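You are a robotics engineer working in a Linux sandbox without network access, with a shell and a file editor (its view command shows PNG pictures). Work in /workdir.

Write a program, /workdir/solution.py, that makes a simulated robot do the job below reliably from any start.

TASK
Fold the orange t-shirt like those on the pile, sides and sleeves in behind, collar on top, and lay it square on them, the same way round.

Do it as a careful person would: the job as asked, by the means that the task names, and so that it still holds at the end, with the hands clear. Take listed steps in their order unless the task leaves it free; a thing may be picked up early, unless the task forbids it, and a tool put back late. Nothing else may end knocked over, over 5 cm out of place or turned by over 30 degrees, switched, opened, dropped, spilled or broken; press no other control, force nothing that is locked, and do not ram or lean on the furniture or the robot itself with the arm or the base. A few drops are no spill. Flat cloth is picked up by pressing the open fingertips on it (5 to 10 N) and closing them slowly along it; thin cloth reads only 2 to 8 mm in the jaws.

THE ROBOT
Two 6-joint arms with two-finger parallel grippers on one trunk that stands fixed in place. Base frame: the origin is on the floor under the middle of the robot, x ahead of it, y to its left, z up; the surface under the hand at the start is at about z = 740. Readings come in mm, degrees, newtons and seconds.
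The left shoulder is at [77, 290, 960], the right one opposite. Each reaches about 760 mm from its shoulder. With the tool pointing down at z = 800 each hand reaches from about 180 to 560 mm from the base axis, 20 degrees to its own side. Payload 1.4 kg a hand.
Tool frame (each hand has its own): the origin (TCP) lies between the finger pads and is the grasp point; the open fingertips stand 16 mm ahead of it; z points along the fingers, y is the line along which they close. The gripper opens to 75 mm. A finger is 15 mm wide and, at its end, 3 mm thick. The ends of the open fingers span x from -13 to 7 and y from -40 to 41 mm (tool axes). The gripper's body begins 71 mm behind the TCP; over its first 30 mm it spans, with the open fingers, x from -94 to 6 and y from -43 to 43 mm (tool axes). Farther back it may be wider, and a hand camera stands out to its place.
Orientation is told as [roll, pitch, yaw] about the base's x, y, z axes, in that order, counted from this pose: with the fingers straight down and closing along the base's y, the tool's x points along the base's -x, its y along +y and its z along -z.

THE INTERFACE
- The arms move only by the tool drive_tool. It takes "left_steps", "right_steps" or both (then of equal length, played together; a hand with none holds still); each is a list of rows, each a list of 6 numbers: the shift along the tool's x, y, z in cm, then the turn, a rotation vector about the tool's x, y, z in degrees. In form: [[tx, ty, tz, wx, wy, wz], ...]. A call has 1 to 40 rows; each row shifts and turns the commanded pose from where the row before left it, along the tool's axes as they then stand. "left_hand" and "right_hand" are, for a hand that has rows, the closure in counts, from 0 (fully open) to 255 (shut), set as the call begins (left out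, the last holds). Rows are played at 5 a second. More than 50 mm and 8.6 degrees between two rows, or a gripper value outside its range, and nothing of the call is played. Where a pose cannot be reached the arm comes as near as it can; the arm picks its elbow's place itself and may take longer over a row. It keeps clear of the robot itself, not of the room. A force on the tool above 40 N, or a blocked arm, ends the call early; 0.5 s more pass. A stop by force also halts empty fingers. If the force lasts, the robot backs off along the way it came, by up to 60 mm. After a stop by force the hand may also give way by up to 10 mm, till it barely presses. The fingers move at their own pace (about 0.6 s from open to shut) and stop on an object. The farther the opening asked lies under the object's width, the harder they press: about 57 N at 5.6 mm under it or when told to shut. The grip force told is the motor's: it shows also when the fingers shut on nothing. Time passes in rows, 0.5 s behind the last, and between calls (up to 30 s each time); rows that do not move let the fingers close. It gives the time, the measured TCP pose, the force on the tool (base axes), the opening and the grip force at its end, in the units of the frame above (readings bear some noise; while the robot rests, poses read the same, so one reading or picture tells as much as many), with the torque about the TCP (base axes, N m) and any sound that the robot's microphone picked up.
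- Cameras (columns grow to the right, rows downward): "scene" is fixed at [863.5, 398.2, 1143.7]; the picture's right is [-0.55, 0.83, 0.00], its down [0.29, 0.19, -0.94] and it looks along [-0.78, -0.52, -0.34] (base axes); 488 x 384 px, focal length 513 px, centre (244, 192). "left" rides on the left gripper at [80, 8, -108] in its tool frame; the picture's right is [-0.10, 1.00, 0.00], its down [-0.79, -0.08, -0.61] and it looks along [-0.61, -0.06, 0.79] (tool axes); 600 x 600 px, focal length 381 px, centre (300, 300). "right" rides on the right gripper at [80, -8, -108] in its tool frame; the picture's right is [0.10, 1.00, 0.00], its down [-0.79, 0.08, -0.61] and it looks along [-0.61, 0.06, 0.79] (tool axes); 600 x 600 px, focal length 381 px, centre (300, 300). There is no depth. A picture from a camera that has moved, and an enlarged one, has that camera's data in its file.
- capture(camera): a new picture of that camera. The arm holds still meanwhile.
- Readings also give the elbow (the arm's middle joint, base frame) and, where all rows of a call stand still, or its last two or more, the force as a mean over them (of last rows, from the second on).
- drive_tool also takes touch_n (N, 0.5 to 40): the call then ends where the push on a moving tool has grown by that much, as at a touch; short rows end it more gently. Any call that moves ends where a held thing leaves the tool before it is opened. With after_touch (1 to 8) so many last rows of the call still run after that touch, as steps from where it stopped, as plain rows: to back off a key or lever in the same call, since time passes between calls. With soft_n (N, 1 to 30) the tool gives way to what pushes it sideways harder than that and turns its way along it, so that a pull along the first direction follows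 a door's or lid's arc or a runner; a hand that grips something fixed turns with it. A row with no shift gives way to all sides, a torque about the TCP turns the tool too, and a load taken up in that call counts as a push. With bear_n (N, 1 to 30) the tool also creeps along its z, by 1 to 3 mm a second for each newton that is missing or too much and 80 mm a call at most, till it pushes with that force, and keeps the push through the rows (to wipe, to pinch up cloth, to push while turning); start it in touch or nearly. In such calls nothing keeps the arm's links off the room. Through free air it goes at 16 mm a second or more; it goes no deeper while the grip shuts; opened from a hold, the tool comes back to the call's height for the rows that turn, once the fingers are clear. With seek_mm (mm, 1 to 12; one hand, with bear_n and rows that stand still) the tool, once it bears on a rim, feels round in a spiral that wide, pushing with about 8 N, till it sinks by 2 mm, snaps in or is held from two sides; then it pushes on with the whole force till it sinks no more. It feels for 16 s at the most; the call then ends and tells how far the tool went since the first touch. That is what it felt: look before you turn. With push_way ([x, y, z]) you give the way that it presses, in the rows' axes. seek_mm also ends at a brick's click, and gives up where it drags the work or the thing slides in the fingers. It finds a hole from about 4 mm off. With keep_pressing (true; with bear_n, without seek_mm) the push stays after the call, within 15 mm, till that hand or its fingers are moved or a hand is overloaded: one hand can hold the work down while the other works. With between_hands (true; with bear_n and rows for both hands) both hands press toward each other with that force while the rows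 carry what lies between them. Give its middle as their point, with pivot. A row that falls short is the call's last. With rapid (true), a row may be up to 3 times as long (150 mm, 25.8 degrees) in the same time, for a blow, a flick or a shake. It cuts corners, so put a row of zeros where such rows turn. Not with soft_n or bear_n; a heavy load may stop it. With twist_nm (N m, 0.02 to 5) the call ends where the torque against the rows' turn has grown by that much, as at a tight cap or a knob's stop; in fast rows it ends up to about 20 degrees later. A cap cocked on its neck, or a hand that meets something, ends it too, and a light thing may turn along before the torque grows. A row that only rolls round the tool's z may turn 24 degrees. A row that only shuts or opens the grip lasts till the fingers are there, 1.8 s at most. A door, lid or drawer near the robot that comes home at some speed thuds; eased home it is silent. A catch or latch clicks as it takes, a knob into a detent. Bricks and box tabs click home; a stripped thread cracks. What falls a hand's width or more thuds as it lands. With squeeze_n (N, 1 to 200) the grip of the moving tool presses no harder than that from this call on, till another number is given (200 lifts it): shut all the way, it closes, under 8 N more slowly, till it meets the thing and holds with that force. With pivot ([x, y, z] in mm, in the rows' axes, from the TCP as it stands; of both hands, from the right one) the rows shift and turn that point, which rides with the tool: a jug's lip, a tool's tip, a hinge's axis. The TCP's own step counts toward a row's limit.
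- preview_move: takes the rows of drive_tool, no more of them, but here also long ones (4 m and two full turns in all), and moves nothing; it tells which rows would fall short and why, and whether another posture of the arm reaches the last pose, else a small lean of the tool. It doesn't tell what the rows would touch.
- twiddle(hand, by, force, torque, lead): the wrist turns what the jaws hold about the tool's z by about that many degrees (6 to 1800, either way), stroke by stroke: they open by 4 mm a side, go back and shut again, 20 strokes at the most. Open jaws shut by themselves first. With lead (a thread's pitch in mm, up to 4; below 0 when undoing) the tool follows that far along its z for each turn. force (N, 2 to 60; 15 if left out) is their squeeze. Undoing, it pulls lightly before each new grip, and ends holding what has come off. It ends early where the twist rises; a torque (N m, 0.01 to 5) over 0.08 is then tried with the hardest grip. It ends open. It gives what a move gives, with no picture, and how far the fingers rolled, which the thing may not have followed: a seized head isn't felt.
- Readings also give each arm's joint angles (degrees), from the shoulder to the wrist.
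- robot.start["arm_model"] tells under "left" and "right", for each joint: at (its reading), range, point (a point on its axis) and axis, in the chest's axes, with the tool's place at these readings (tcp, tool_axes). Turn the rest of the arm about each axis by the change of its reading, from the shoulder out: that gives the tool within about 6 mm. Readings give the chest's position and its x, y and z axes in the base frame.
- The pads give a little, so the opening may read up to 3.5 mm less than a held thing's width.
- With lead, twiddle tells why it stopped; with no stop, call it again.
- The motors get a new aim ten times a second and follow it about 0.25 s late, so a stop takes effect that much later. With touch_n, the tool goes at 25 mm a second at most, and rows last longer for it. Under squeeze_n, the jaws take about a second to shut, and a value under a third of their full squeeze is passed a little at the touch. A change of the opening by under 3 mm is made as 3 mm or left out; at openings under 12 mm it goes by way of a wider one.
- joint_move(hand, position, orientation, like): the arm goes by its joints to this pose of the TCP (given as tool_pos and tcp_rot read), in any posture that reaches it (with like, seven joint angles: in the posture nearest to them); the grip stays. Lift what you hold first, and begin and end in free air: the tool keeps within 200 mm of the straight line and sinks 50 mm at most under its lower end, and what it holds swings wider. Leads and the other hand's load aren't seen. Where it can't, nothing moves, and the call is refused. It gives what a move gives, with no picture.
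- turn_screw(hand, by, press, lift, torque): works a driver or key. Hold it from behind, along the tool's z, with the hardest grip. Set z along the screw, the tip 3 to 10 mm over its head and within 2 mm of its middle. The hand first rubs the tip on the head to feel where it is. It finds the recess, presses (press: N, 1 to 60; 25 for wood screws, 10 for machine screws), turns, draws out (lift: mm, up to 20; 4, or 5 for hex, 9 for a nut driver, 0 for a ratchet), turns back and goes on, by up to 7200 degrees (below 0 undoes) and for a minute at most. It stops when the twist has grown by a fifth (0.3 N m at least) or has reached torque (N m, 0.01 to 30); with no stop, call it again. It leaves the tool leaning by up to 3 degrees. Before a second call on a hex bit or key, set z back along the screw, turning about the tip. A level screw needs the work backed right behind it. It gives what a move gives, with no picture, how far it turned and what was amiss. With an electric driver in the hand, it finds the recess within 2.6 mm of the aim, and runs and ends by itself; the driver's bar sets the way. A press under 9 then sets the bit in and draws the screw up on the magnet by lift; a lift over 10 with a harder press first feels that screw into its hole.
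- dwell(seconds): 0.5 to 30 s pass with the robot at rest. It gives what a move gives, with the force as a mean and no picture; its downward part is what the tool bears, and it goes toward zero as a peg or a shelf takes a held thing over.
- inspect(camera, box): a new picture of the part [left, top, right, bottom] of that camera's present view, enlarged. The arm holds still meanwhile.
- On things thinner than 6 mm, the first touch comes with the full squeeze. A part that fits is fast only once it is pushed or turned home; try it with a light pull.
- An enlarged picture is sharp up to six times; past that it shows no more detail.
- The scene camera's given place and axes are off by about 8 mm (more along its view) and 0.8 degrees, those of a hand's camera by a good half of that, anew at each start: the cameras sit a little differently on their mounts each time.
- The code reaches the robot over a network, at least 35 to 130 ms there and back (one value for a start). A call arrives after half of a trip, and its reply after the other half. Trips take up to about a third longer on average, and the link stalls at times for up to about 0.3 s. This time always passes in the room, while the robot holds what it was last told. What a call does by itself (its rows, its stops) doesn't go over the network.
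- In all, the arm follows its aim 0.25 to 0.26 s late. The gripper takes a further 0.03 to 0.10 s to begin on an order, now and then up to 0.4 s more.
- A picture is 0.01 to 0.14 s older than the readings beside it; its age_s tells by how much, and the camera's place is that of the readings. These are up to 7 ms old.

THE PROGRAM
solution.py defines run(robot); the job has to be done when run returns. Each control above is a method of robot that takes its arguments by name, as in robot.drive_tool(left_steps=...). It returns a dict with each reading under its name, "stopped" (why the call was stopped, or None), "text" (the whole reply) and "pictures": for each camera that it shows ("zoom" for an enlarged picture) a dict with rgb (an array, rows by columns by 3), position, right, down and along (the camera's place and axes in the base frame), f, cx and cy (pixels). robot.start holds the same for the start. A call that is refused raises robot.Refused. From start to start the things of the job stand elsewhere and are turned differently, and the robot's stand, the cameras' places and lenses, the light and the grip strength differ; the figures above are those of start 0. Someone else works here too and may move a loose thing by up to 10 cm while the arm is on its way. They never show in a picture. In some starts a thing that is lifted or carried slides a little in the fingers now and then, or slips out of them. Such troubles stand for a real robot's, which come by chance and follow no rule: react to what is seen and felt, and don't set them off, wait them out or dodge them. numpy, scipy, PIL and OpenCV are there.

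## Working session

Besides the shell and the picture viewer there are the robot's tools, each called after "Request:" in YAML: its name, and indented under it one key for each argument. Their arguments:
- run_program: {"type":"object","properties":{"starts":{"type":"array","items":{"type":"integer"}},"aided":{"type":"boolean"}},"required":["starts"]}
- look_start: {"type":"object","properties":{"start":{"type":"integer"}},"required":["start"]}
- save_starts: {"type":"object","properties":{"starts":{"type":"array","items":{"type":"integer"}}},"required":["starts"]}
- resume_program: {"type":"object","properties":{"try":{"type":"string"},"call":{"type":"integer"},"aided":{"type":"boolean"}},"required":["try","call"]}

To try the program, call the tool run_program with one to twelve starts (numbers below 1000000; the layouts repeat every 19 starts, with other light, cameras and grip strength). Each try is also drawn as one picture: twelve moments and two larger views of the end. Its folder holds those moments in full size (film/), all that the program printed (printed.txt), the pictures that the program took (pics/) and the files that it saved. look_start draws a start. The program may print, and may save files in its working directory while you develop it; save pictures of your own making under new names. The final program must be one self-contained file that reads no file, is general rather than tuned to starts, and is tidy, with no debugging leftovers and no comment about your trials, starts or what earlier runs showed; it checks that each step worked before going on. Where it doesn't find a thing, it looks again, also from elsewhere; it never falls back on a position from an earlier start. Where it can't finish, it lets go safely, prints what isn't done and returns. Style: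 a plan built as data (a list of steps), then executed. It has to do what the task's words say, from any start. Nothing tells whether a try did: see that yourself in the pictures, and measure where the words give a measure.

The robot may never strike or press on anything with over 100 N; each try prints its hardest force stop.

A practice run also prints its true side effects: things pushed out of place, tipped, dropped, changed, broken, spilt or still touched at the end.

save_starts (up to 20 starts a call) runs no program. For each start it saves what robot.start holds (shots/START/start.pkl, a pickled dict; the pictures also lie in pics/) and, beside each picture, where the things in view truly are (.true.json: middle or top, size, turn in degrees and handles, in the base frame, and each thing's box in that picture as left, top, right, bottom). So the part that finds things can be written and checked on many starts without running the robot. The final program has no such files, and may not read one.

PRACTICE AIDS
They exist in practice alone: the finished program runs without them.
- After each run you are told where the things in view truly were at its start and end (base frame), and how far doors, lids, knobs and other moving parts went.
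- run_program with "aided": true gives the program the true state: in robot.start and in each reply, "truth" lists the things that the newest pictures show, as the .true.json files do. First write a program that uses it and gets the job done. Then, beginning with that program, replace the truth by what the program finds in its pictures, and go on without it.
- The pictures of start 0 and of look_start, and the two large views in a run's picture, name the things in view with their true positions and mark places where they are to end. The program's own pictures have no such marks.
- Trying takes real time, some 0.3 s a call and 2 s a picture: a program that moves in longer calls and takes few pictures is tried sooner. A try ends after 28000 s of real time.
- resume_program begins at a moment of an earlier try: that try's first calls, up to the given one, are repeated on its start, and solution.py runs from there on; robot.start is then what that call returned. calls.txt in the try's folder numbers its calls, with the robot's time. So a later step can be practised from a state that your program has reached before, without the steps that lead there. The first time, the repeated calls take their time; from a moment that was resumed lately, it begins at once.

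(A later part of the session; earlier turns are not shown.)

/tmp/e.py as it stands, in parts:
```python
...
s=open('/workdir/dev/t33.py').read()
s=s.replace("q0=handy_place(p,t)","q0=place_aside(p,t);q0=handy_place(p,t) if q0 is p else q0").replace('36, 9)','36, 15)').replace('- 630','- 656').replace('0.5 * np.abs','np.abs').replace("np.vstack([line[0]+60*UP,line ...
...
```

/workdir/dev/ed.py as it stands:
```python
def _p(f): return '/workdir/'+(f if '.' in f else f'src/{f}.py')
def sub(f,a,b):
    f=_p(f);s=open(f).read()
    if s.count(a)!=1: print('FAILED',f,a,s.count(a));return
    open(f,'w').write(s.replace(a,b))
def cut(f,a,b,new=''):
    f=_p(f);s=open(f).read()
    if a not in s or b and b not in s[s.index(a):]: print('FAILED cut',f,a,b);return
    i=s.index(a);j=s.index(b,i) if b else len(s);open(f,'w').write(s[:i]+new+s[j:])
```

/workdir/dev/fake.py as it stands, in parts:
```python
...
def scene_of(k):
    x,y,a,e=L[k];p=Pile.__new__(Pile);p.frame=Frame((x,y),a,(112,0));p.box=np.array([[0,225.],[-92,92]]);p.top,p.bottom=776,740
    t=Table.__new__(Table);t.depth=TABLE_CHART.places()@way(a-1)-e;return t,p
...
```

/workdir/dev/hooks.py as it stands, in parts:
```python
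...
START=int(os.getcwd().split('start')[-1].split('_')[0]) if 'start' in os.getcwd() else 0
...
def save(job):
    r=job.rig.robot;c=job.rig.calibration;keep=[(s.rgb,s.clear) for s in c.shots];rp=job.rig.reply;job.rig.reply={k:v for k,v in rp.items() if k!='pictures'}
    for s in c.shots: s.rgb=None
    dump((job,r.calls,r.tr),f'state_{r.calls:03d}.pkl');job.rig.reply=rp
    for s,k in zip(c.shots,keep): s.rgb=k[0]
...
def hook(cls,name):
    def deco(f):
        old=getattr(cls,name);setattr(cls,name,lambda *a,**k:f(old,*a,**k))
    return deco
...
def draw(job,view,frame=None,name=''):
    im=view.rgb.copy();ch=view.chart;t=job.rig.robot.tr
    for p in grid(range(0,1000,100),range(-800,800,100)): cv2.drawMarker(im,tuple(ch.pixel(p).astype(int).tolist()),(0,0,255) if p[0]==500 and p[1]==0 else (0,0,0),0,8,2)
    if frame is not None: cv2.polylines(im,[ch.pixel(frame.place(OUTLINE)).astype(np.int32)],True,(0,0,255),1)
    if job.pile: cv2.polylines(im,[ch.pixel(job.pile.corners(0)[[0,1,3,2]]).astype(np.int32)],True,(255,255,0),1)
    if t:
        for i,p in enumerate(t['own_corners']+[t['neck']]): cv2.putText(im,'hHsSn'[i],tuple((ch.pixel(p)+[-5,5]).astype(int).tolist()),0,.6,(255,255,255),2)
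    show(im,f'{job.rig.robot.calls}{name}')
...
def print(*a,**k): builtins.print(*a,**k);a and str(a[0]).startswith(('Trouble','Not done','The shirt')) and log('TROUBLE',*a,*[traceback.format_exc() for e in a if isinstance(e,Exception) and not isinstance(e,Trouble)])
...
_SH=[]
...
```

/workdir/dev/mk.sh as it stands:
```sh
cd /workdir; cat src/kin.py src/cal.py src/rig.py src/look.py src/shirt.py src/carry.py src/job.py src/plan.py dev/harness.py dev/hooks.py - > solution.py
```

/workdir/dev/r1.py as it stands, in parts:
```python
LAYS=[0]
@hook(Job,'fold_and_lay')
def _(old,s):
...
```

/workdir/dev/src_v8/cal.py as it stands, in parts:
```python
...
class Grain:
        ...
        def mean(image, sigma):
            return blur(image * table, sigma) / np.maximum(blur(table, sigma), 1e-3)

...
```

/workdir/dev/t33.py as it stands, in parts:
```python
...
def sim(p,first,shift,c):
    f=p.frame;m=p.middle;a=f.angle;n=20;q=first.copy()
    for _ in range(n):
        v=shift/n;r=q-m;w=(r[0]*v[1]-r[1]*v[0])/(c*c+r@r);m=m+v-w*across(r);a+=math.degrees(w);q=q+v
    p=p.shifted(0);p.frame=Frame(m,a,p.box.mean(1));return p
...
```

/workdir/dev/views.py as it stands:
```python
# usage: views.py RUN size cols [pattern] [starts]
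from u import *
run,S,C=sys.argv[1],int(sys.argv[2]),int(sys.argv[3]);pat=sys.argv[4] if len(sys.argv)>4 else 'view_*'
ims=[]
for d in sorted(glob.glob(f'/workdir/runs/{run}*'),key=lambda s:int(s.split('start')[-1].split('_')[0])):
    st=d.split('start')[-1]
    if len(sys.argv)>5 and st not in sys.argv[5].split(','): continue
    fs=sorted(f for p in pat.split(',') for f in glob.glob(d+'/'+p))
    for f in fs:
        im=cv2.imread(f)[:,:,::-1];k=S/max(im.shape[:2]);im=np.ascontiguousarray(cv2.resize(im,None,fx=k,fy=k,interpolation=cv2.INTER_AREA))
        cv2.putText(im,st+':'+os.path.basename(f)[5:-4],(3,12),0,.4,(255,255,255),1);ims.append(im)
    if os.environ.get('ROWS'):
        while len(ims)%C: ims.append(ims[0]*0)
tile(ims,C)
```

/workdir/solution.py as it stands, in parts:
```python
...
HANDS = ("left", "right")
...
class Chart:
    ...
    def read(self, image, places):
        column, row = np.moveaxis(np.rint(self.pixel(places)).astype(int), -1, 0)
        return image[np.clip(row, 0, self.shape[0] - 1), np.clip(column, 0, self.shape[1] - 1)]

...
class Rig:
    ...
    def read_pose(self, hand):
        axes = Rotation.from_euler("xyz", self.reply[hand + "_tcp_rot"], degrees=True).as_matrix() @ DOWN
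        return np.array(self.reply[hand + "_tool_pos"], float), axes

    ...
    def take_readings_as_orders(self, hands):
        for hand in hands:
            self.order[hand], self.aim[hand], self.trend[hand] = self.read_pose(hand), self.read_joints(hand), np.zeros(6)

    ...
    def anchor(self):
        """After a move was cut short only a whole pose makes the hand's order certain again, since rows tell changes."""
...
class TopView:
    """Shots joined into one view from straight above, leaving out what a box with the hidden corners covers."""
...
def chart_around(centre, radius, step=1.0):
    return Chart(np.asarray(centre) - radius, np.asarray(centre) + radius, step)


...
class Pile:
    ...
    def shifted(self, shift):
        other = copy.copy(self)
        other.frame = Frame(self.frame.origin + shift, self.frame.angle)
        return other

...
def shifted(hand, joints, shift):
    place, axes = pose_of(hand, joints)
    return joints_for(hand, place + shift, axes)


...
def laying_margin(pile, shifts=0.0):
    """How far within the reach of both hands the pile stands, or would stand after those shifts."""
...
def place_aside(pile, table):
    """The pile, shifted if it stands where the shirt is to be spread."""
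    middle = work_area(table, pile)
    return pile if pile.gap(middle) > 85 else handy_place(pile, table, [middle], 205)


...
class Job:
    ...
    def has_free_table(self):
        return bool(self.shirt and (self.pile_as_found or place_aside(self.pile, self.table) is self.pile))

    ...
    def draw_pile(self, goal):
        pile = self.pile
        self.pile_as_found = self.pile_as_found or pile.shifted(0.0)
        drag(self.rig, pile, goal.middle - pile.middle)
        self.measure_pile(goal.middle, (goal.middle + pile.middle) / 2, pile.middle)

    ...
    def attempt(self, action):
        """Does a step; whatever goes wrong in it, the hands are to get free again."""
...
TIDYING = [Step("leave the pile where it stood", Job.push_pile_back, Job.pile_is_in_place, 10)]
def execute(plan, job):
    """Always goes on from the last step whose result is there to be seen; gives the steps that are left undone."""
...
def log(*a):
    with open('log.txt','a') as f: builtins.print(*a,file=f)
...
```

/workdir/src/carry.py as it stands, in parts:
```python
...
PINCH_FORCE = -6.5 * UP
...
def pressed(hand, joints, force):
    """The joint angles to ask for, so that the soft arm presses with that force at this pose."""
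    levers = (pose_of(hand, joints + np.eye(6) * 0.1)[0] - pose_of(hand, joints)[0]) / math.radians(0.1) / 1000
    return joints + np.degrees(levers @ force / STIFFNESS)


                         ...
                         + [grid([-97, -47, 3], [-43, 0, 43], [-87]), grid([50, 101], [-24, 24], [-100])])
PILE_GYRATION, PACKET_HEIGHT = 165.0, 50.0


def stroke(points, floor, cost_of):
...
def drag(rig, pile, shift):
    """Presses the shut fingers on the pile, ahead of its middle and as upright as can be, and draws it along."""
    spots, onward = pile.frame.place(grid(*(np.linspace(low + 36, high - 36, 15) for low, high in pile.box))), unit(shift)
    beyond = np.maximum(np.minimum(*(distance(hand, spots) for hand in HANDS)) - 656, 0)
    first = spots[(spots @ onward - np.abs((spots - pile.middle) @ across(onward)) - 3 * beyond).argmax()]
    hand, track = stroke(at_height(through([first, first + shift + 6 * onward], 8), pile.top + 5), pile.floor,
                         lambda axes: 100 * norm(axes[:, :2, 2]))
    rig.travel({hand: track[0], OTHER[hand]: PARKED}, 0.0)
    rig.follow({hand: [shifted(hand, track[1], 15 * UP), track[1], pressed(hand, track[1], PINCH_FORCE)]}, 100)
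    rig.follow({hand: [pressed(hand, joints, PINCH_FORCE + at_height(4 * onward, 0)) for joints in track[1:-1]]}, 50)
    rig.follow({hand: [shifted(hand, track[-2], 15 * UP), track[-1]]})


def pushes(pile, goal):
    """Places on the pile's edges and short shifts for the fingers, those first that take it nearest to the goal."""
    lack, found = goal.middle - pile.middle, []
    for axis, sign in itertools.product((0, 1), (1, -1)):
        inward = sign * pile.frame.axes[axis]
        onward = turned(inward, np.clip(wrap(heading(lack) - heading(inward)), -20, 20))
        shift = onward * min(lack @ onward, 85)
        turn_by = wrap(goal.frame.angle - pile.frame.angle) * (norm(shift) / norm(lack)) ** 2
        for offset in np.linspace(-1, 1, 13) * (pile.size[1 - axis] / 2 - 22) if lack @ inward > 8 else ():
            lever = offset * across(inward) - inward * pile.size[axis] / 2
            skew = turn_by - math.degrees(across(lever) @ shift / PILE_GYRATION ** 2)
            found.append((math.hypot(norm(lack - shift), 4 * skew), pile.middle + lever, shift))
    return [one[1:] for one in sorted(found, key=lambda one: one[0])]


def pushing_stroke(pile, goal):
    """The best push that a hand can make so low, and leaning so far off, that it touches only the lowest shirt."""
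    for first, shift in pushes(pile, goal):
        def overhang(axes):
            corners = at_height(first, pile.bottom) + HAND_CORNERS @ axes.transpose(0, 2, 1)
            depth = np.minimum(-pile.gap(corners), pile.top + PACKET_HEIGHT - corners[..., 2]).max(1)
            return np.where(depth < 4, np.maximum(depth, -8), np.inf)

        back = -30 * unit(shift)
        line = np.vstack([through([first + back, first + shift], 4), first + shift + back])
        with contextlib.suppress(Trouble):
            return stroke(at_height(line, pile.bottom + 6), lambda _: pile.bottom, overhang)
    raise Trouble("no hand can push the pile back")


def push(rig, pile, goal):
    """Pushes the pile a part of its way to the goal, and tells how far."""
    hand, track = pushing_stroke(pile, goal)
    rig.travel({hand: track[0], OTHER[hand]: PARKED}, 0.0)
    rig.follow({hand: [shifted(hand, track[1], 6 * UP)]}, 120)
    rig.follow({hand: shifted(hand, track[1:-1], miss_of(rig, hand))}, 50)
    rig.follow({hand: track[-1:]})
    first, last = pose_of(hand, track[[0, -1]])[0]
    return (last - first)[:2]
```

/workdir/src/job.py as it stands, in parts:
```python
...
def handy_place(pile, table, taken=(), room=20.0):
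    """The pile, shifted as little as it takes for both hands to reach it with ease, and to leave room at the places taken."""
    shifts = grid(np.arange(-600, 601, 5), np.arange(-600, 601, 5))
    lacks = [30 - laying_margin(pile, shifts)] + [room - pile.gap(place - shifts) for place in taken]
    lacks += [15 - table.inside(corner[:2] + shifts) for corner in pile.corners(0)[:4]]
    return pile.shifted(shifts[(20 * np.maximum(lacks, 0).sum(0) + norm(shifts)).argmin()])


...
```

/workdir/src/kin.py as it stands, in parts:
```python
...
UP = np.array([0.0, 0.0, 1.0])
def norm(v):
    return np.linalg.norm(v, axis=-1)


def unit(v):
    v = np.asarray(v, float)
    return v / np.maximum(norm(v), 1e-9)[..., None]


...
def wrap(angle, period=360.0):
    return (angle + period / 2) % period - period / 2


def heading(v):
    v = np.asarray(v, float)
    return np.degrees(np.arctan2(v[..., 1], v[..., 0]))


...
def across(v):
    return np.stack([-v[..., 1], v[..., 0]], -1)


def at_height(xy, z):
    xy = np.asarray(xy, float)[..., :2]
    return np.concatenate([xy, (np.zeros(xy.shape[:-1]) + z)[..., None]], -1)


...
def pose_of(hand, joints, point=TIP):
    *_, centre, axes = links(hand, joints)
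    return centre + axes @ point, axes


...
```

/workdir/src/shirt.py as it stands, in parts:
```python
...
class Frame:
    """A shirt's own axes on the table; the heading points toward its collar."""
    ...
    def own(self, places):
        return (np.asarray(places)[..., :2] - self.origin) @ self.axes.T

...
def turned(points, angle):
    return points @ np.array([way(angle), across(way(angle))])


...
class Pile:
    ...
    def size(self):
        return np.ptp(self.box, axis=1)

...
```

```bash
cd /workdir; python3 - <<'E'
exec(open('dev/ed.py').read())
sub('job','bool(self.shirt and (self.pile_as_found or place_aside(self.pile, self.table) is self.pile))','self.shirt is not None and place_aside(self.pile, self.table) is self.pile')
cut('dev/hooks.py','LAYS=[0]\n@hook',None,'') if 'LAYS=[0]' in open('dev/hooks.py').read() else 0
open('dev/hooks.py','a').write('''
def plog(s,w): log('PILEAT',w,s.pile.middle,round(s.pile.frame.angle,1),'margin',round(laying_margin(s.pile)),'off',s.pile.middle-(s.pile_as_found or s.pile).middle)
@hook(Job,'draw_pile')
def _(old,s,g):
    log('GOAL',g.middle);old(s,g);plog(s,'drawn');draw(s,TopView(_SH[-2:],chart_around(s.pile.middle,200,1),s.pile.top-10),None,'slid');save(s)
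@hook(Job,'push_pile_back')
def _(old,s):
    old(s);plog(s,'pushed');draw(s,TopView(_SH[-2:],chart_around(s.pile.middle,200,1),s.pile.top-10+20*s.on_pile),None,'slid');save(s)
''')
E
cat > dev/e37.py <<'E'
def run(robot):
    job=Job(robot);job.attempt(Job.survey);job.attempt(Job.find_shirt);rig=job.rig
    a={h:rig.read_pose(h)[0] for h in HANDS};rig.adrift.update(HANDS);rig.take_readings_as_orders(HANDS);rig.anchor();log('ANCHOR',[rig.read_pose(h)[0]-a[h] for h in HANDS],rig.adrift)
    if START%19==11: job.attempt(lambda j:j.draw_pile(j.pile.shifted(np.array([60.,90]))))
    else: job.attempt(Job.draw_pile_aside if START%19==15 else Job.draw_pile_nearer)
    log('LEFT',execute(TIDYING,job))
E
sh dev/mk.sh < dev/e37.py; python3 -c "import ast;ast.parse(open('solution.py').read())"
```

```text
(no output)
```

Request:
run_program:
  starts: [1,4,17,15,11,34]
  aided: true

```text
start 1: the program ran to its end; ended at 102 s after 57 calls; force stops 0; side effects: none; picture: runs/037_start1/film.png
truly, at the start (base frame, mm): orange t-shirt middle [482.0, 164.0, 766.0], its own corners (two of the hem, then the upper outer ends) [[495.0, 178.0, 741.0], [429.0, 169.0, 741.0], [387.0, 162.0, 745.0], [576.0, 196.0, 741.0]], the middle of its top edge [376.0, 208.0, 741.0], 24% lying open
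truly, at the end (base frame, mm): orange t-shirt middle [482.0, 164.0, 766.0], its own corners (two of the hem, then the upper outer ends) [[495.0, 178.0, 741.0], [429.0, 169.0, 741.0], [387.0, 162.0, 745.0], [576.0, 196.0, 741.0]], the middle of its top edge [376.0, 208.0, 741.0], 24% lying open

start 4: the program ran to its end; ended at 99 s after 57 calls; force stops 0; side effects: none; picture: runs/037_start4/film.png
truly, at the start (base frame, mm): orange t-shirt middle [513.0, 196.0, 766.0], its own corners (two of the hem, then the upper outer ends) [[531.0, 201.0, 741.0], [470.0, 228.0, 741.0], [432.0, 245.0, 745.0], [609.0, 174.0, 741.0]], the middle of its top edge [446.0, 290.0, 741.0], 24% lying open
truly, at the end (base frame, mm): orange t-shirt middle [513.0, 196.0, 766.0], its own corners (two of the hem, then the upper outer ends) [[531.0, 201.0, 741.0], [470.0, 228.0, 741.0], [432.0, 245.0, 745.0], [609.0, 174.0, 741.0]], the middle of its top edge [446.0, 290.0, 741.0], 24% lying open; folded orange t-shirt middle [780.0, -135.0, 771.0], turned -41.0 degrees; folded orange t-shirt middle [764.0, -122.0, 750.0], turned -37.0 degrees

start 17: the program ran to its end; ended at 78 s after 47 calls; force stops 0; side effects: none; picture: runs/037_start17/film.png
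truly, at the start (base frame, mm): orange t-shirt middle [401.0, 89.0, 766.0], its own corners (two of the hem, then the upper outer ends) [[420.0, 91.0, 741.0], [366.0, 129.0, 741.0], [331.0, 153.0, 745.0], [491.0, 49.0, 741.0]], the middle of its top edge [355.0, 194.0, 741.0], 24% lying open
truly, at the end (base frame, mm): orange t-shirt middle [401.0, 89.0, 766.0], its own corners (two of the hem, then the upper outer ends) [[420.0, 91.0, 741.0], [366.0, 129.0, 741.0], [331.0, 153.0, 745.0], [491.0, 49.0, 741.0]], the middle of its top edge [355.0, 194.0, 741.0], 24% lying open

start 15: the program ran to its end; ended at 259 s after 130 calls; force stops 0; side effects: party tee pile was pushed out of place; party tee pile was pushed out of place; picture: runs/037_start15/film.png
truly, at the start (base frame, mm): orange t-shirt middle [287.0, 449.0, 766.0], its own corners (two of the hem, then the upper outer ends) [[306.0, 451.0, 741.0], [251.0, 488.0, 741.0], [215.0, 511.0, 745.0], [378.0, 411.0, 741.0]], the middle of its top edge [237.0, 553.0, 741.0], 24% lying open; folded orange t-shirt middle [612.0, 113.0, 771.0], turned -44.0 degrees; folded orange t-shirt middle [609.0, 114.0, 750.0], turned -46.0 degrees
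truly, at the end (base frame, mm): orange t-shirt middle [287.0, 449.0, 766.0], its own corners (two of the hem, then the upper outer ends) [[306.0, 451.0, 741.0], [251.0, 488.0, 741.0], [215.0, 511.0, 745.0], [378.0, 411.0, 741.0]], the middle of its top edge [237.0, 553.0, 741.0], 24% lying open
Trouble: no hand can push the pile back
Trouble: no hand can push the pile back

start 11: the program ran to its end; ended at 66 s after 37 calls; force stops 0; side effects: none; picture: runs/037_start11/film.png
truly, at the start (base frame, mm): orange t-shirt middle [415.0, -329.0, 766.0], its own corners (two of the hem, then the upper outer ends) [[422.0, -346.0, 741.0], [441.0, -282.0, 741.0], [452.0, -241.0, 745.0], [407.0, -428.0, 741.0]], the middle of its top edge [498.0, -249.0, 741.0], 24% lying open; folded orange t-shirt middle [150.0, -573.0, 750.0], turned -136.0 degrees
truly, at the end (base frame, mm): orange t-shirt middle [415.0, -329.0, 766.0], its own corners (two of the hem, then the upper outer ends) [[422.0, -346.0, 741.0], [441.0, -282.0, 741.0], [452.0, -241.0, 745.0], [407.0, -428.0, 741.0]], the middle of its top edge [498.0, -249.0, 741.0], 24% lying open; folded orange t-shirt middle [164.0, -561.0, 771.0], turned -135.0 degrees; folded orange t-shirt middle [159.0, -563.0, 750.0], turned -136.0 degrees

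start 34: the program ran to its end; ended at 225 s after 131 calls; force stops 0; side effects: party tee pile was pushed out of place; picture: runs/037_start34/film.png
truly, at the start (base frame, mm): orange t-shirt middle [287.0, 449.0, 766.0], its own corners (two of the hem, then the upper outer ends) [[306.0, 451.0, 741.0], [251.0, 488.0, 741.0], [215.0, 511.0, 745.0], [378.0, 411.0, 741.0]], the middle of its top edge [237.0, 552.0, 741.0], 24% lying open; folded orange t-shirt middle [612.0, 113.0, 771.0], turned -44.0 degrees; folded orange t-shirt middle [609.0, 114.0, 750.0], turned -46.0 degrees
truly, at the end (base frame, mm): orange t-shirt middle [287.0, 449.0, 766.0], its own corners (two of the hem, then the upper outer ends) [[306.0, 451.0, 741.0], [251.0, 488.0, 741.0], [215.0, 511.0, 745.0], [378.0, 411.0, 741.0]], the middle of its top edge [237.0, 552.0, 741.0], 24% lying open
Trouble: no hand can push the pile back
Trouble: no hand can push the pile back
Trouble: no hand can push the pile back
Trouble: no hand can push the pile back
Trouble: no hand can push the pile back
Trouble: no hand can push the pile back
```

```bash
cd /workdir; for d in runs/037_start*; do echo $d; grep -E 'PILE|GOAL|ANCHOR|TROUBLE|LEFT' $d/log.txt | cut -c1-150; done; cd dev; ROWS=1 python3 views.py 037 220 7 'view_*slid*'
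```

```text
runs/037_start1
PILE [ 779.6 -143. ] 47.0 [  2.5 220.5 -92.   90.7] 777.4 table 740.4 WORK [490. 150.] 16.0
ANCHOR [array([ 0.3,  0.2, -0.1]), array([ 0.5, -0.4, -0.3])] set()
GOAL [670.4 -97. ]
PILEAT drawn [ 678.1 -112.7] 42.5 margin 22 off [-97.3  24.3]
LEFT []
runs/037_start11
PILE [ 127.4 -577.1] -43.0 [  1.5 217.5 -92.7  89. ] 780.4 table 739.4 WORK [480.   0.] 48.0
ANCHOR [array([ 0.5, -0.5,  1.3]), array([0.1, 0.1, 0.4])] set()
GOAL [ 187.4 -487.1]
PILEAT drawn [ 158.4 -522. ] -47.5 margin -80 off [31. 55.]
LEFT []
runs/037_start15
PILE [605.8 104.6] 47.0 [  3.5 229.  -91.3  93. ] 775.2 table 740.3 WORK [510. 180.] 16.0
ANCHOR [array([ 0.1, -0.2,  0.1]), array([ 0.5, -0.4,  0.2])] set()
GOAL [660.8 -80.4]
PILEAT drawn [643.1 -79.3] 55.0 margin 35 off [  37.2 -183.9]
TROUBLE Trouble: no hand can push the pile back
TROUBLE Trouble: no hand can push the pile back
LEFT [Step(aim='leave the pile where it stood', action=<function Job.push_pile_back at 0x7fa909656fc0>, is_done=<function Job.pile_is_in_place at 0x7f
runs/037_start17
PILE [ 716.5 -190.2] 49.5 [  6.  225.  -91.   89.7] 776.9 table 739.1 WORK [460. 130.] 24.0
ANCHOR [array([-0.1, -0.7,  0.1]), array([-0.3,  0.1, -1.2])] set()
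GOAL [ 651.8 -114.8]
PILEAT drawn [ 659. -110.] 46.0 margin 33 off [-62.8  74.8]
LEFT []
runs/037_start34
PILE [605.4 103.8] 47.0 [  6.  225.5 -89.7  90. ] 776.6 table 739.3 WORK [510. 170.] 16.0
ANCHOR [array([ 0. , -0.1, -0.2]), array([-0.6,  0.1,  0.3])] set()
GOAL [660.4 -81.2]
PILEAT drawn [658.1 -86.1] 52.0 margin 40 off [  52.7 -189.9]
TROUBLE Trouble: no hand can push the pile back
TROUBLE Trouble: no hand can push the pile back
TROUBLE Trouble: no hand can push the pile back
TROUBLE Trouble: no hand can push the pile back
TROUBLE Trouble: no hand can push the pile back
TROUBLE Trouble: no hand can push the pile back
LEFT [Step(aim='leave the pile where it stood', action=<function Job.push_pile_back at 0x7f8cf2c56fc0>, is_done=<function Job.pile_is_in_place at 0x7f
runs/037_start4
PILE [ 775.  -136.2] 47.0 [  3.5 222.  -91.   90.7] 775.4 table 739.1 WORK [490. 150.] 16.0
ANCHOR [array([ 0.4,  0.3, -0.8]), array([ 0.1, -0.2, -0.1])] set()
GOAL [672.3 -95.5]
PILEAT drawn [ 673.5 -109. ] 40.5 margin 32 off [-103.9   26.5]
LEFT []
```

View /workdir/pics/a.png

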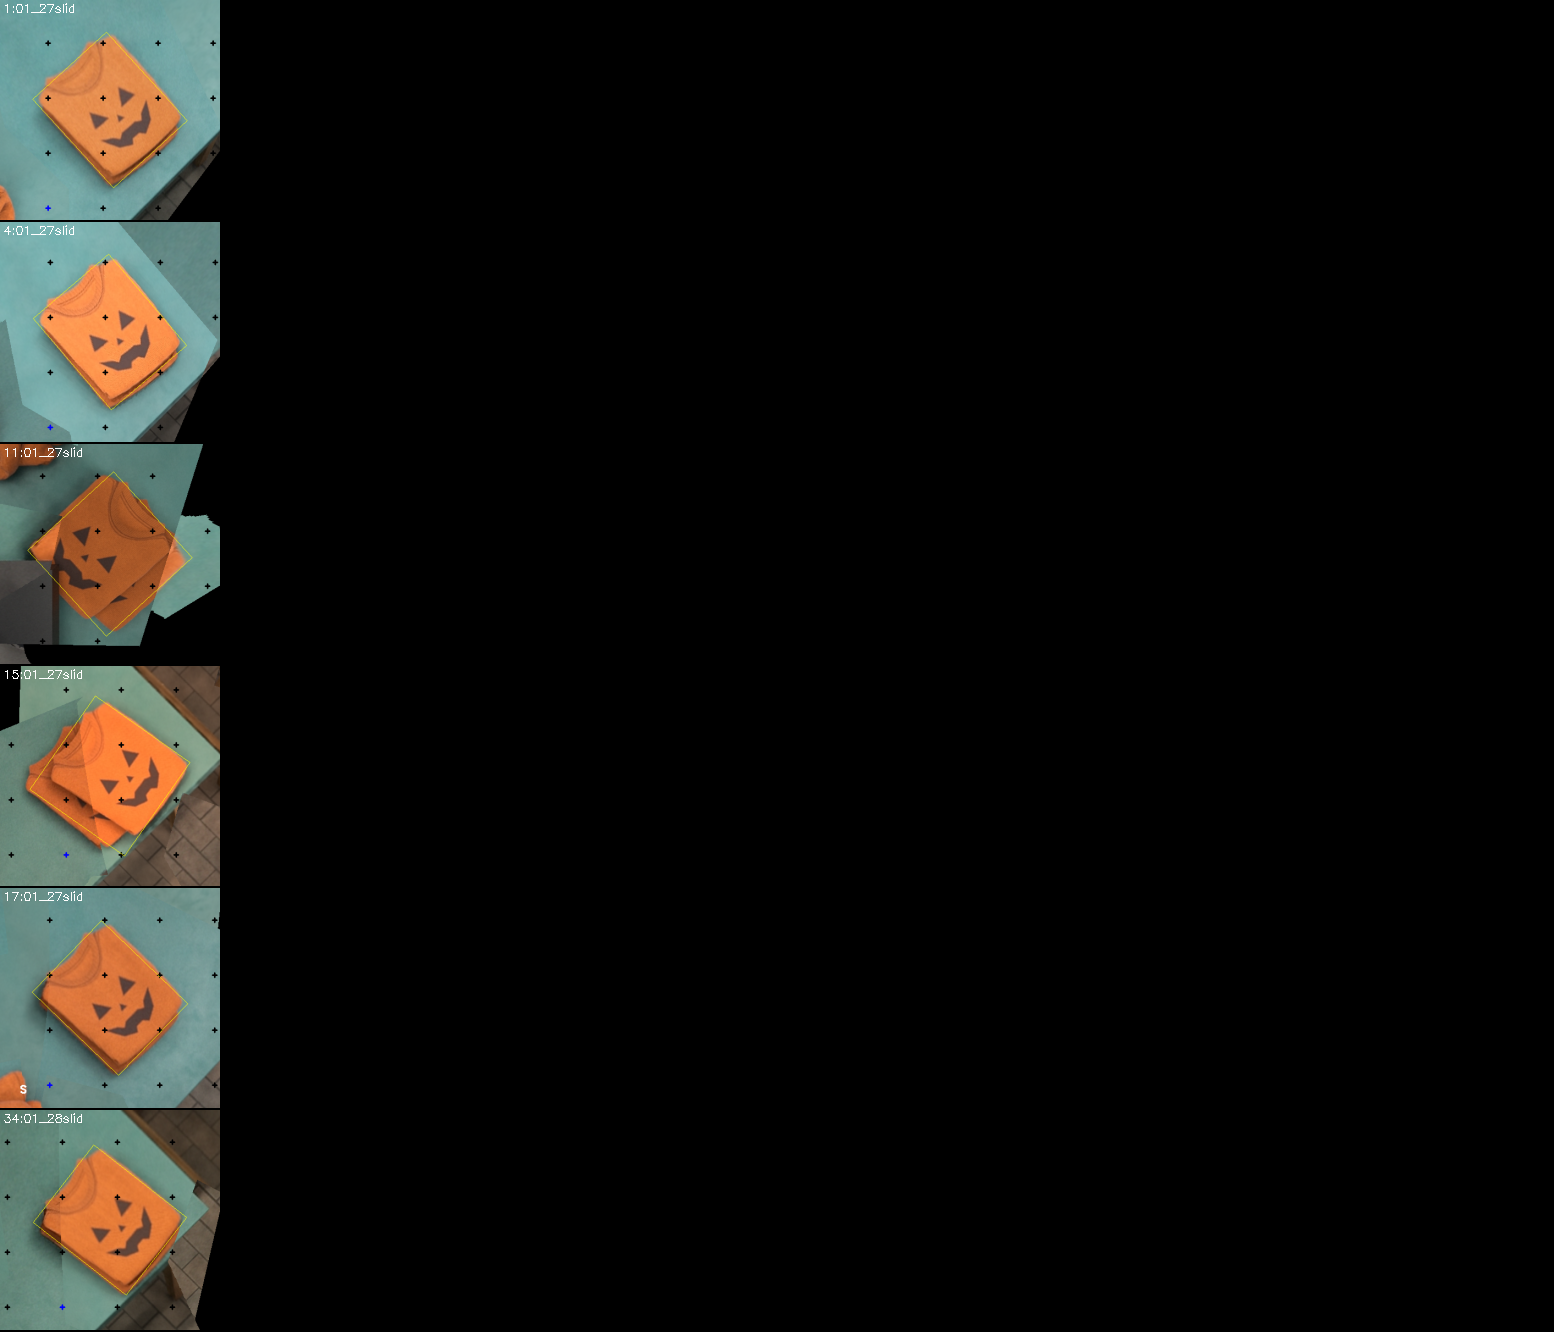

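```bash
cd /workdir; for s in 4 11 15 34; do echo == $s; sed -n '/GOAL/,$p' runs/037_start$s/log.txt | grep -E '^[0-9]+ real' | grep -v 'w 7[45]' | sed -E 's/real [0-9]* sim [0-9.]* //; s/\| l[^|]*\|/|/' | cut -c1-130 | head -16; done; python3 - <<'E'
import cv2,glob,numpy as np
ims=[]
for s in (1,4,17,34):
    f=sorted(glob.glob(f'runs/037_start{s}/shot_*.png'));f=f[13::4][:4] if s!=34 else f[13::4][1:5]
    r=[cv2.resize(cv2.imread(x)[:330,:,::-1],(450,248)) for x in f];ims+=r+[r[0]*0]*(4-len(r))
cv2.imwrite('pics/a.png',np.vstack([np.hstack(ims[i:i+4]) for i in range(0,16,4)]))
E
```

```text
== 4
21  | r27 [ 676 -148  888  119   -6] miss [ 0  0 -5] F [1.1 0.6 0.7] w 0.0
22  | r8 [ 692 -141  774  118   -6] miss [-14  -5 -30] F [0.5 2.1 6.1] w 0.0
23  | r14 [591 -98 776 119  -8] miss [-32  -2 -31] F [3.8 0.  3.7] w 0.0
24  | r4 [ 567 -112  882  118   -7] miss [-2  5  2] F [-0.6 -0.4 -0.8] w 0.0
31  | r14 [514 -57 844  28  44] miss [ 0 -2 -2] F [-0.6  0.2  0.3] w 0.0
32  | r4 [542 -64 753  28  44] miss [ 3  0 -1] F [-2.8 -0.7  0.6] w 0.0
33  | r16 [ 623 -109  741   28   43] miss [-2  3  4] F [ 3.4  0.6 -0.6] w 0.0
34  | r3 [ 591 -100  839   29   43] miss [-3  0  3] F [ 1.1  0.9 -0.5] w 0.0
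41  | r29 [627 -32 843 -75  25] miss [ 1 -1 -2] F [-1.6 -0.5  0.4] w 0.0
42  | r4 [656 -39 753 -75  25] miss [ 1  1 -1] F [-2.  -1.1  0.9] w 0.0
43  | r12 [712 -44 758 -76  25] miss [-10  -3 -13] F [3.7 1.  1.1] w 0.0
44  | r3 [673 -44 840 -76  25] miss [-3  0  1] F [ 2.6  1.1 -0.4] w 0.0
51  | r14 [ 638 -274  844  -33   44] miss [-1  1 -3] F [ 0.5 -0.3  0.6] w 0.0
52  | r4 [ 666 -272  752  -33   43] miss [1 2 0] F [-2.1 -0.9  1.2] w 0.0
53  | r11 [ 697 -248  742  -34   43] miss [ 0 -2  4] F [ 1.2  0.7 -0.2] w 0.0
54  | r3 [ 668 -254  841  -33   44] miss [-3  0  0] F [ 2.5  0.5 -0.8] w 0.0
== 11
21  | r32 [ 157 -529  896   10    0] miss [ 0 -1  0] F [ 0.8 -1.1  0.9] w 0.0
22  | r6 [ 155 -529  785   11    0] miss [ 1  4 -5] F [-0.1  0.   1.8] w 0.0
23  | r12 [ 219 -430  782   10    0] miss [2 3 0] F [ 0.6 -0.8  0. ] w 0.0
24  | r3 [ 220 -433  894   10    0] miss [ 0 -2  1] F [ 1.1  0.  -1. ] w 0.0
31  | r19 [ 230 -362  844  -84   18] miss [-2  0  2] F [-1.7  0.4  1.2] w 0.0
32  | r5 [ 203 -373  753  -84   18] miss [ 0 -1 -1] F [0.7 0.4 1.5] w 0.0
33  | r14 [ 173 -430  746  -85   19] miss [ 0  1 -1] F [-1.  -0.4  0.4] w 0.0
34  | r3 [ 197 -417  845  -85   18] miss [1 1 0] F [ 0.2 -0.7 -0.4] w 0.0
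== 15
21  | r35 [608  37 891 -79  -6] miss [-1 -2 -6] F [ 1.9  0.7 -0.1] w 0.0
22  | r8 [618  40 770 -79  -5] miss [ -8  -7 -25] F [-4.  -1.5  4.8] w 0.0
23  | r22 [ 680 -161  765  -80   -6] miss [ -8 -11 -18] F [-5.7  0.5  1.5] w 0.0
24  | r4 [ 664 -157  881  -79   -6] miss [0 1 5] F [-0.8 -0.2  0. ] w 0.0
31  | r31 [ 571 -223  846  -12   43] miss [-1  0 -3] F [-0.4  0.7  1. ] w 0.0
32  | r4 [ 596 -210  754  -12   43] miss [1 0 0] F [-1.4 -0.9  0.5] w 0.0
33  | r16 [ 619 -128  738  -13   42] miss [2 0 8] F [ 1.2  0.  -1. ] w 0.0
34  | r3 [ 594 -141  840  -12   44] miss [-2  0  3] F [ 2.2  0.7 -0.4] w 0.0
41  | r15 [ 590 -139  842  -16   43] miss [-2 -2  1] F [ 0.4 -0.5  1.5] w 0.0
42  | r4 [ 614 -132  752  -16   43] miss [2 2 1] F [-3.3 -1.3  0.3] w 0.0
43  | r16 [648 -38 758 -15  46] miss [ -7  -8 -10] F [3.2 1.3 0.3] w 0.0
44  | r3 [613 -57 842 -15  44] miss [-3 -3  1] F [ 2.6  0.9 -0.9] w 0.0
51  | r1 [ 469 -225 1232 -118  -51] miss [-2  1  1] F [-0.7  0.3 -0.6] w 36.0
64  | r1 [ 398 -115 1290  -64  -20] miss [-1  3 -2] F [0.9 0.  1.4] w 36.0
74  | r12 [ 664 -145  845  -27   24] miss [ 0  2 -2] F [-1.5  0.   1.8] w 0.0
75  | r4 [ 684 -123  756  -27   23] miss [ 4  0 -3] F [-4.1  0.   1. ] w 0.0
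== 34
22  | r32 [606  39 890 -79  -6] miss [ 0 -2 -3] F [-4.1 -1.3 -0.4] w 0.0
23  | r8 [618  44 773 -78  -5] miss [ -9  -9 -27] F [-5.7 -2.9  5.6] w 0.0
24  | r22 [ 681 -153  773  -79   -7] miss [-10 -17 -24] F [-2.7  0.4  2.1] w 0.0
25  | r4 [ 665 -152  886  -79   -7] miss [-2 -2  0] F [-1.6 -0.1 -1.7] w 0.0
32  | r14 [ 670 -256  847  -26   26] miss [-1  2 -6] F [ 3.1 -1.2  0.3] w 0.0
33  | r4 [ 690 -232  756  -26   24] miss [ 2 -2 -4] F [ 1.1 -1.2  0. ] w 0.0
34  | r16 [ 650 -164  745  -26   26] miss [-1  1 -3] F [-3.4  0.8  1.4] w 0.0
35  | r3 [ 624 -181  840  -26   26] miss [ 0 -1  2] F [ 3.4  0.5 -0.1] w 0.0
42  | r28 [ 666 -186  844  -19   25] miss [-1  3 -3] F [-0.4  1.6 -0.1] w 0.0
43  | r4 [ 684 -160  752  -20   24] miss [1 1 0] F [-5.4 -1.3  1.4] w 0.0
44  | r16 [657 -80 746 -19  25] miss [1 1 0] F [-2.6  0.  -0.6] w 0.0
45  | r3 [ 640 -105  841  -19   26] miss [-4  2  0] F [ 3.4  2.1 -1.2] w 0.0
52  | r30 [ 650 -107  845  -23   25] miss [ 0  0 -3] F [-1.7 -0.5  0.6] w 0.0
53  | r4 [669 -87 755 -23  24] miss [ 3  2 -3] F [-3.4 -0.7  0.8] w 0.0
54  | r16 [635 -13 746 -23  25] miss [ 1  0 -3] F [-1.2 -0.6  0.8] w 0.0
55  | r3 [612 -37 843 -22  26] miss [-1  0 -2] F [ 2.9  1.  -0.8] w 0.0
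```

View /workdir/pics/a.png

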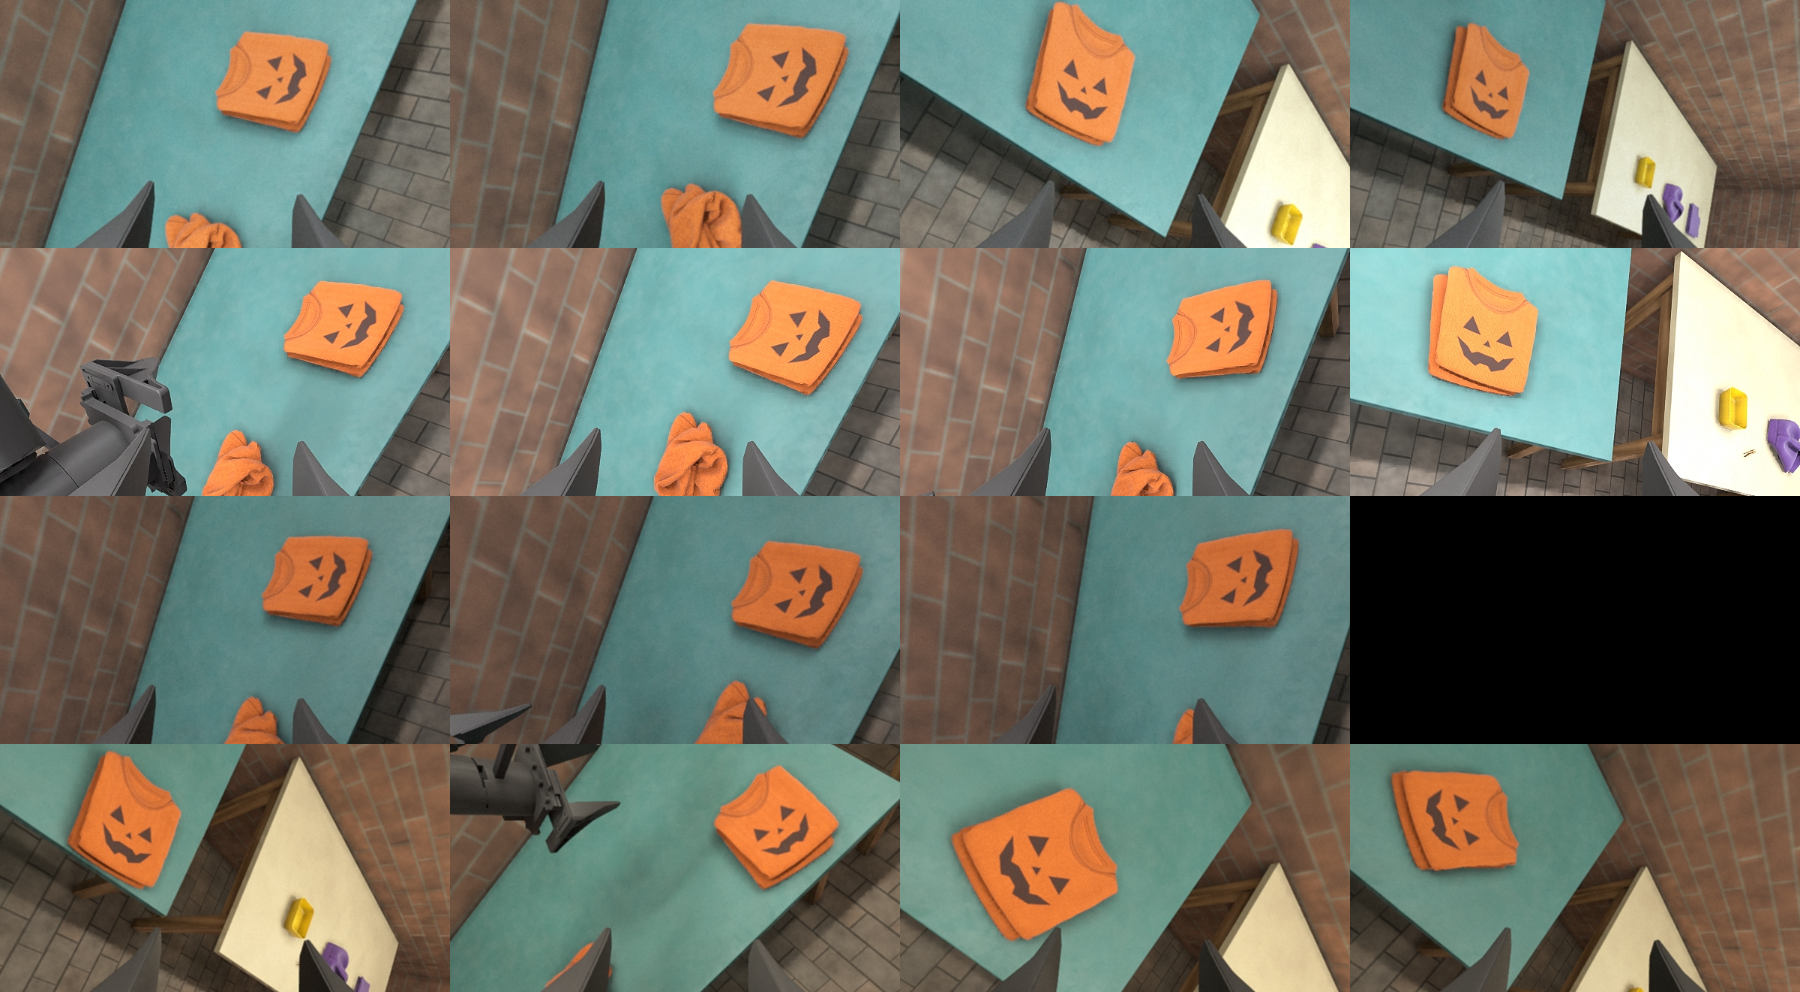

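```bash
cd /workdir; cat > /tmp/e.py <<'E'
exec(open('dev/ed.py').read())
sub('carry','PILE_GYRATION, PACKET_HEIGHT = 165.0, 50.0','PILE_GYRATION, PACKET_HEIGHT = 165.0, 50.0\nDRAG_PRESS, DRAG_PULL = 12.0, 6.0\nNEAR=0.8')
sub('carry','8), pile.top + 5), pile.floor,','8), pile.top), pile.floor,')
sub('carry','pressed(hand, track[1], PINCH_FORCE)]','pressed(hand, track[1], -DRAG_PRESS * UP)]')
sub('carry','PINCH_FORCE + at_height(4 * onward, 0)','at_height(DRAG_PULL * onward, -DRAG_PRESS)')
sub('carry','[shifted(hand, track[1], 15 * UP), track[1],','[shifted(hand, track[1], 20 * UP), track[1],')
sub('carry','[shifted(hand, track[-2], 15 * UP), track[-1]]','[pressed(hand, track[-2], -DRAG_PRESS * UP), shifted(hand, track[-2], 20 * UP), track[-1]]')
sub('carry','at_height(line, pile.bottom + 6)','at_height(line, pile.bottom + 1)')
sub('carry','[shifted(hand, track[1], 6 * UP)]','[shifted(hand, track[1], 10 * UP)]')
cut('carry','def pushes(','def pushing_stroke','''def pushes(pile, goal):
    """Places on the pile's edges and short shifts that take it toward the goal; first those that keep it near at hand."""
    lack, found = goal.middle - pile.middle, []
    for axis, sign, slant, longest in itertools.product((0, 1), (1, -1), (0, 20), (85, 45)):
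        inward = sign * pile.frame.axes[axis]
        onward = turned(inward, np.clip(wrap(heading(lack) - heading(inward)), -slant, slant))
        shift = onward * min(lack @ onward, longest)
        turn_by = wrap(goal.frame.angle - pile.frame.angle) * (norm(shift) / norm(lack)) ** 2
        for offset in np.linspace(-1, 1, 13) * (pile.size[1 - axis] / 2 - 22) if lack @ inward > 10 else ():
            lever = offset * across(inward) - inward * pile.size[axis] / 2
            skew = turn_by - math.degrees(across(lever) @ shift / PILE_GYRATION ** 2)
            found.append((math.hypot(norm(lack - shift), 4 * skew) + NEAR * norm(pile.middle + shift), pile.middle + lever, shift))
    return [one[1:] for one in sorted(found, key=lambda one: one[0])]


''')
E
python3 /tmp/e.py; sh dev/mk.sh </dev/null; cat > dev/t35.py <<'E'
from fake import *
import fake,sys
exec(open('/workdir/dev/t33.py').read().split('for k in map')[0].split('\n',3)[3])
fake.NEAR=float(sys.argv[1])
for k,n in ((15,14),(1,5),(11,4)):
  t,p=scene_of(k);p=p.shifted(np.array([-7.,-8]));q0=place_aside(p,t);q0=handy_place(p,t) if q0 is p else q0;rng=np.random.default_rng(1);o=[]
  for _ in range(n):
    c=rng.uniform(90,150);q=q0.shifted(0);q.frame=Frame(q0.middle+rng.normal(0,8,2),q.frame.angle+rng.uniform(-6,6)+{15:4,1:-6,11:-2}[k],q.box.mean(1));seq=''
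    for i in range(10):
        if norm(q.middle-p.middle)<22: break
        try: h,tr=pushing_stroke(q,p)
        except Trouble as e: seq+='!';break
        a,b=pose_of(h,tr[[1,-3]])[0][:,:2];a=a+30*unit(b-a);w=q.frame.own(a)-q.box.mean(1);seq+='H' if w[0]>110 else 'C' if w[0]<-110 else 'L' if w[1]>0 else 'R'
        q=sim(q,a+rng.normal(0,7,2),b-a+rng.normal(0,5,2),c)
    o.append(f'{seq}:{norm(q.middle-p.middle):.0f}/{q.frame.angle-p.frame.angle:.0f}')
  print(sys.argv[1],k,*o,flush=True)
E
cd dev; time (python3 t35.py 0.8 & python3 t35.py 0.5; wait)
```

```text
0.5 15 HH!:113/7 RRR:12/-16 RRR:22/-19 RRR:3/-17 HH!:124/7 HH!:121/4 RRR:21/-24 HH!:116/7 RR:21/-13 RRR:6/-14 RRR:21/-18 HH!:129/7 RRR:18/-15 RRR:14/-6
0.5 1 LL:3/-1 LL:5/-2 LH:21/-2 LL:12/-0 LL:10/-2
0.5 11 LLLLL:11/-1 LLLLH:7/-0 LLLL:17/-2 LLLL:12/1
0.8 15 HH!:113/7 RRR:12/-16 RRR:22/-19 RRR:3/-17 HH!:124/7 HH!:121/4 RRR:19/-27 HH!:116/7 RR:21/-13 RRR:10/-16 RRR:21/-18 HH!:129/7 RRR:18/-15 RRR:14/-6
0.8 1 LL:3/-1 LL:5/-2 LH:21/-2 LL:12/-0 LL:10/-2
0.8 11 LLLLHL:2/0 LLLLLH:8/4 LLLLH:10/2 LLLL:7/5
real	0m50.553s
user	1m36.182s
sys	0m0.056s
```

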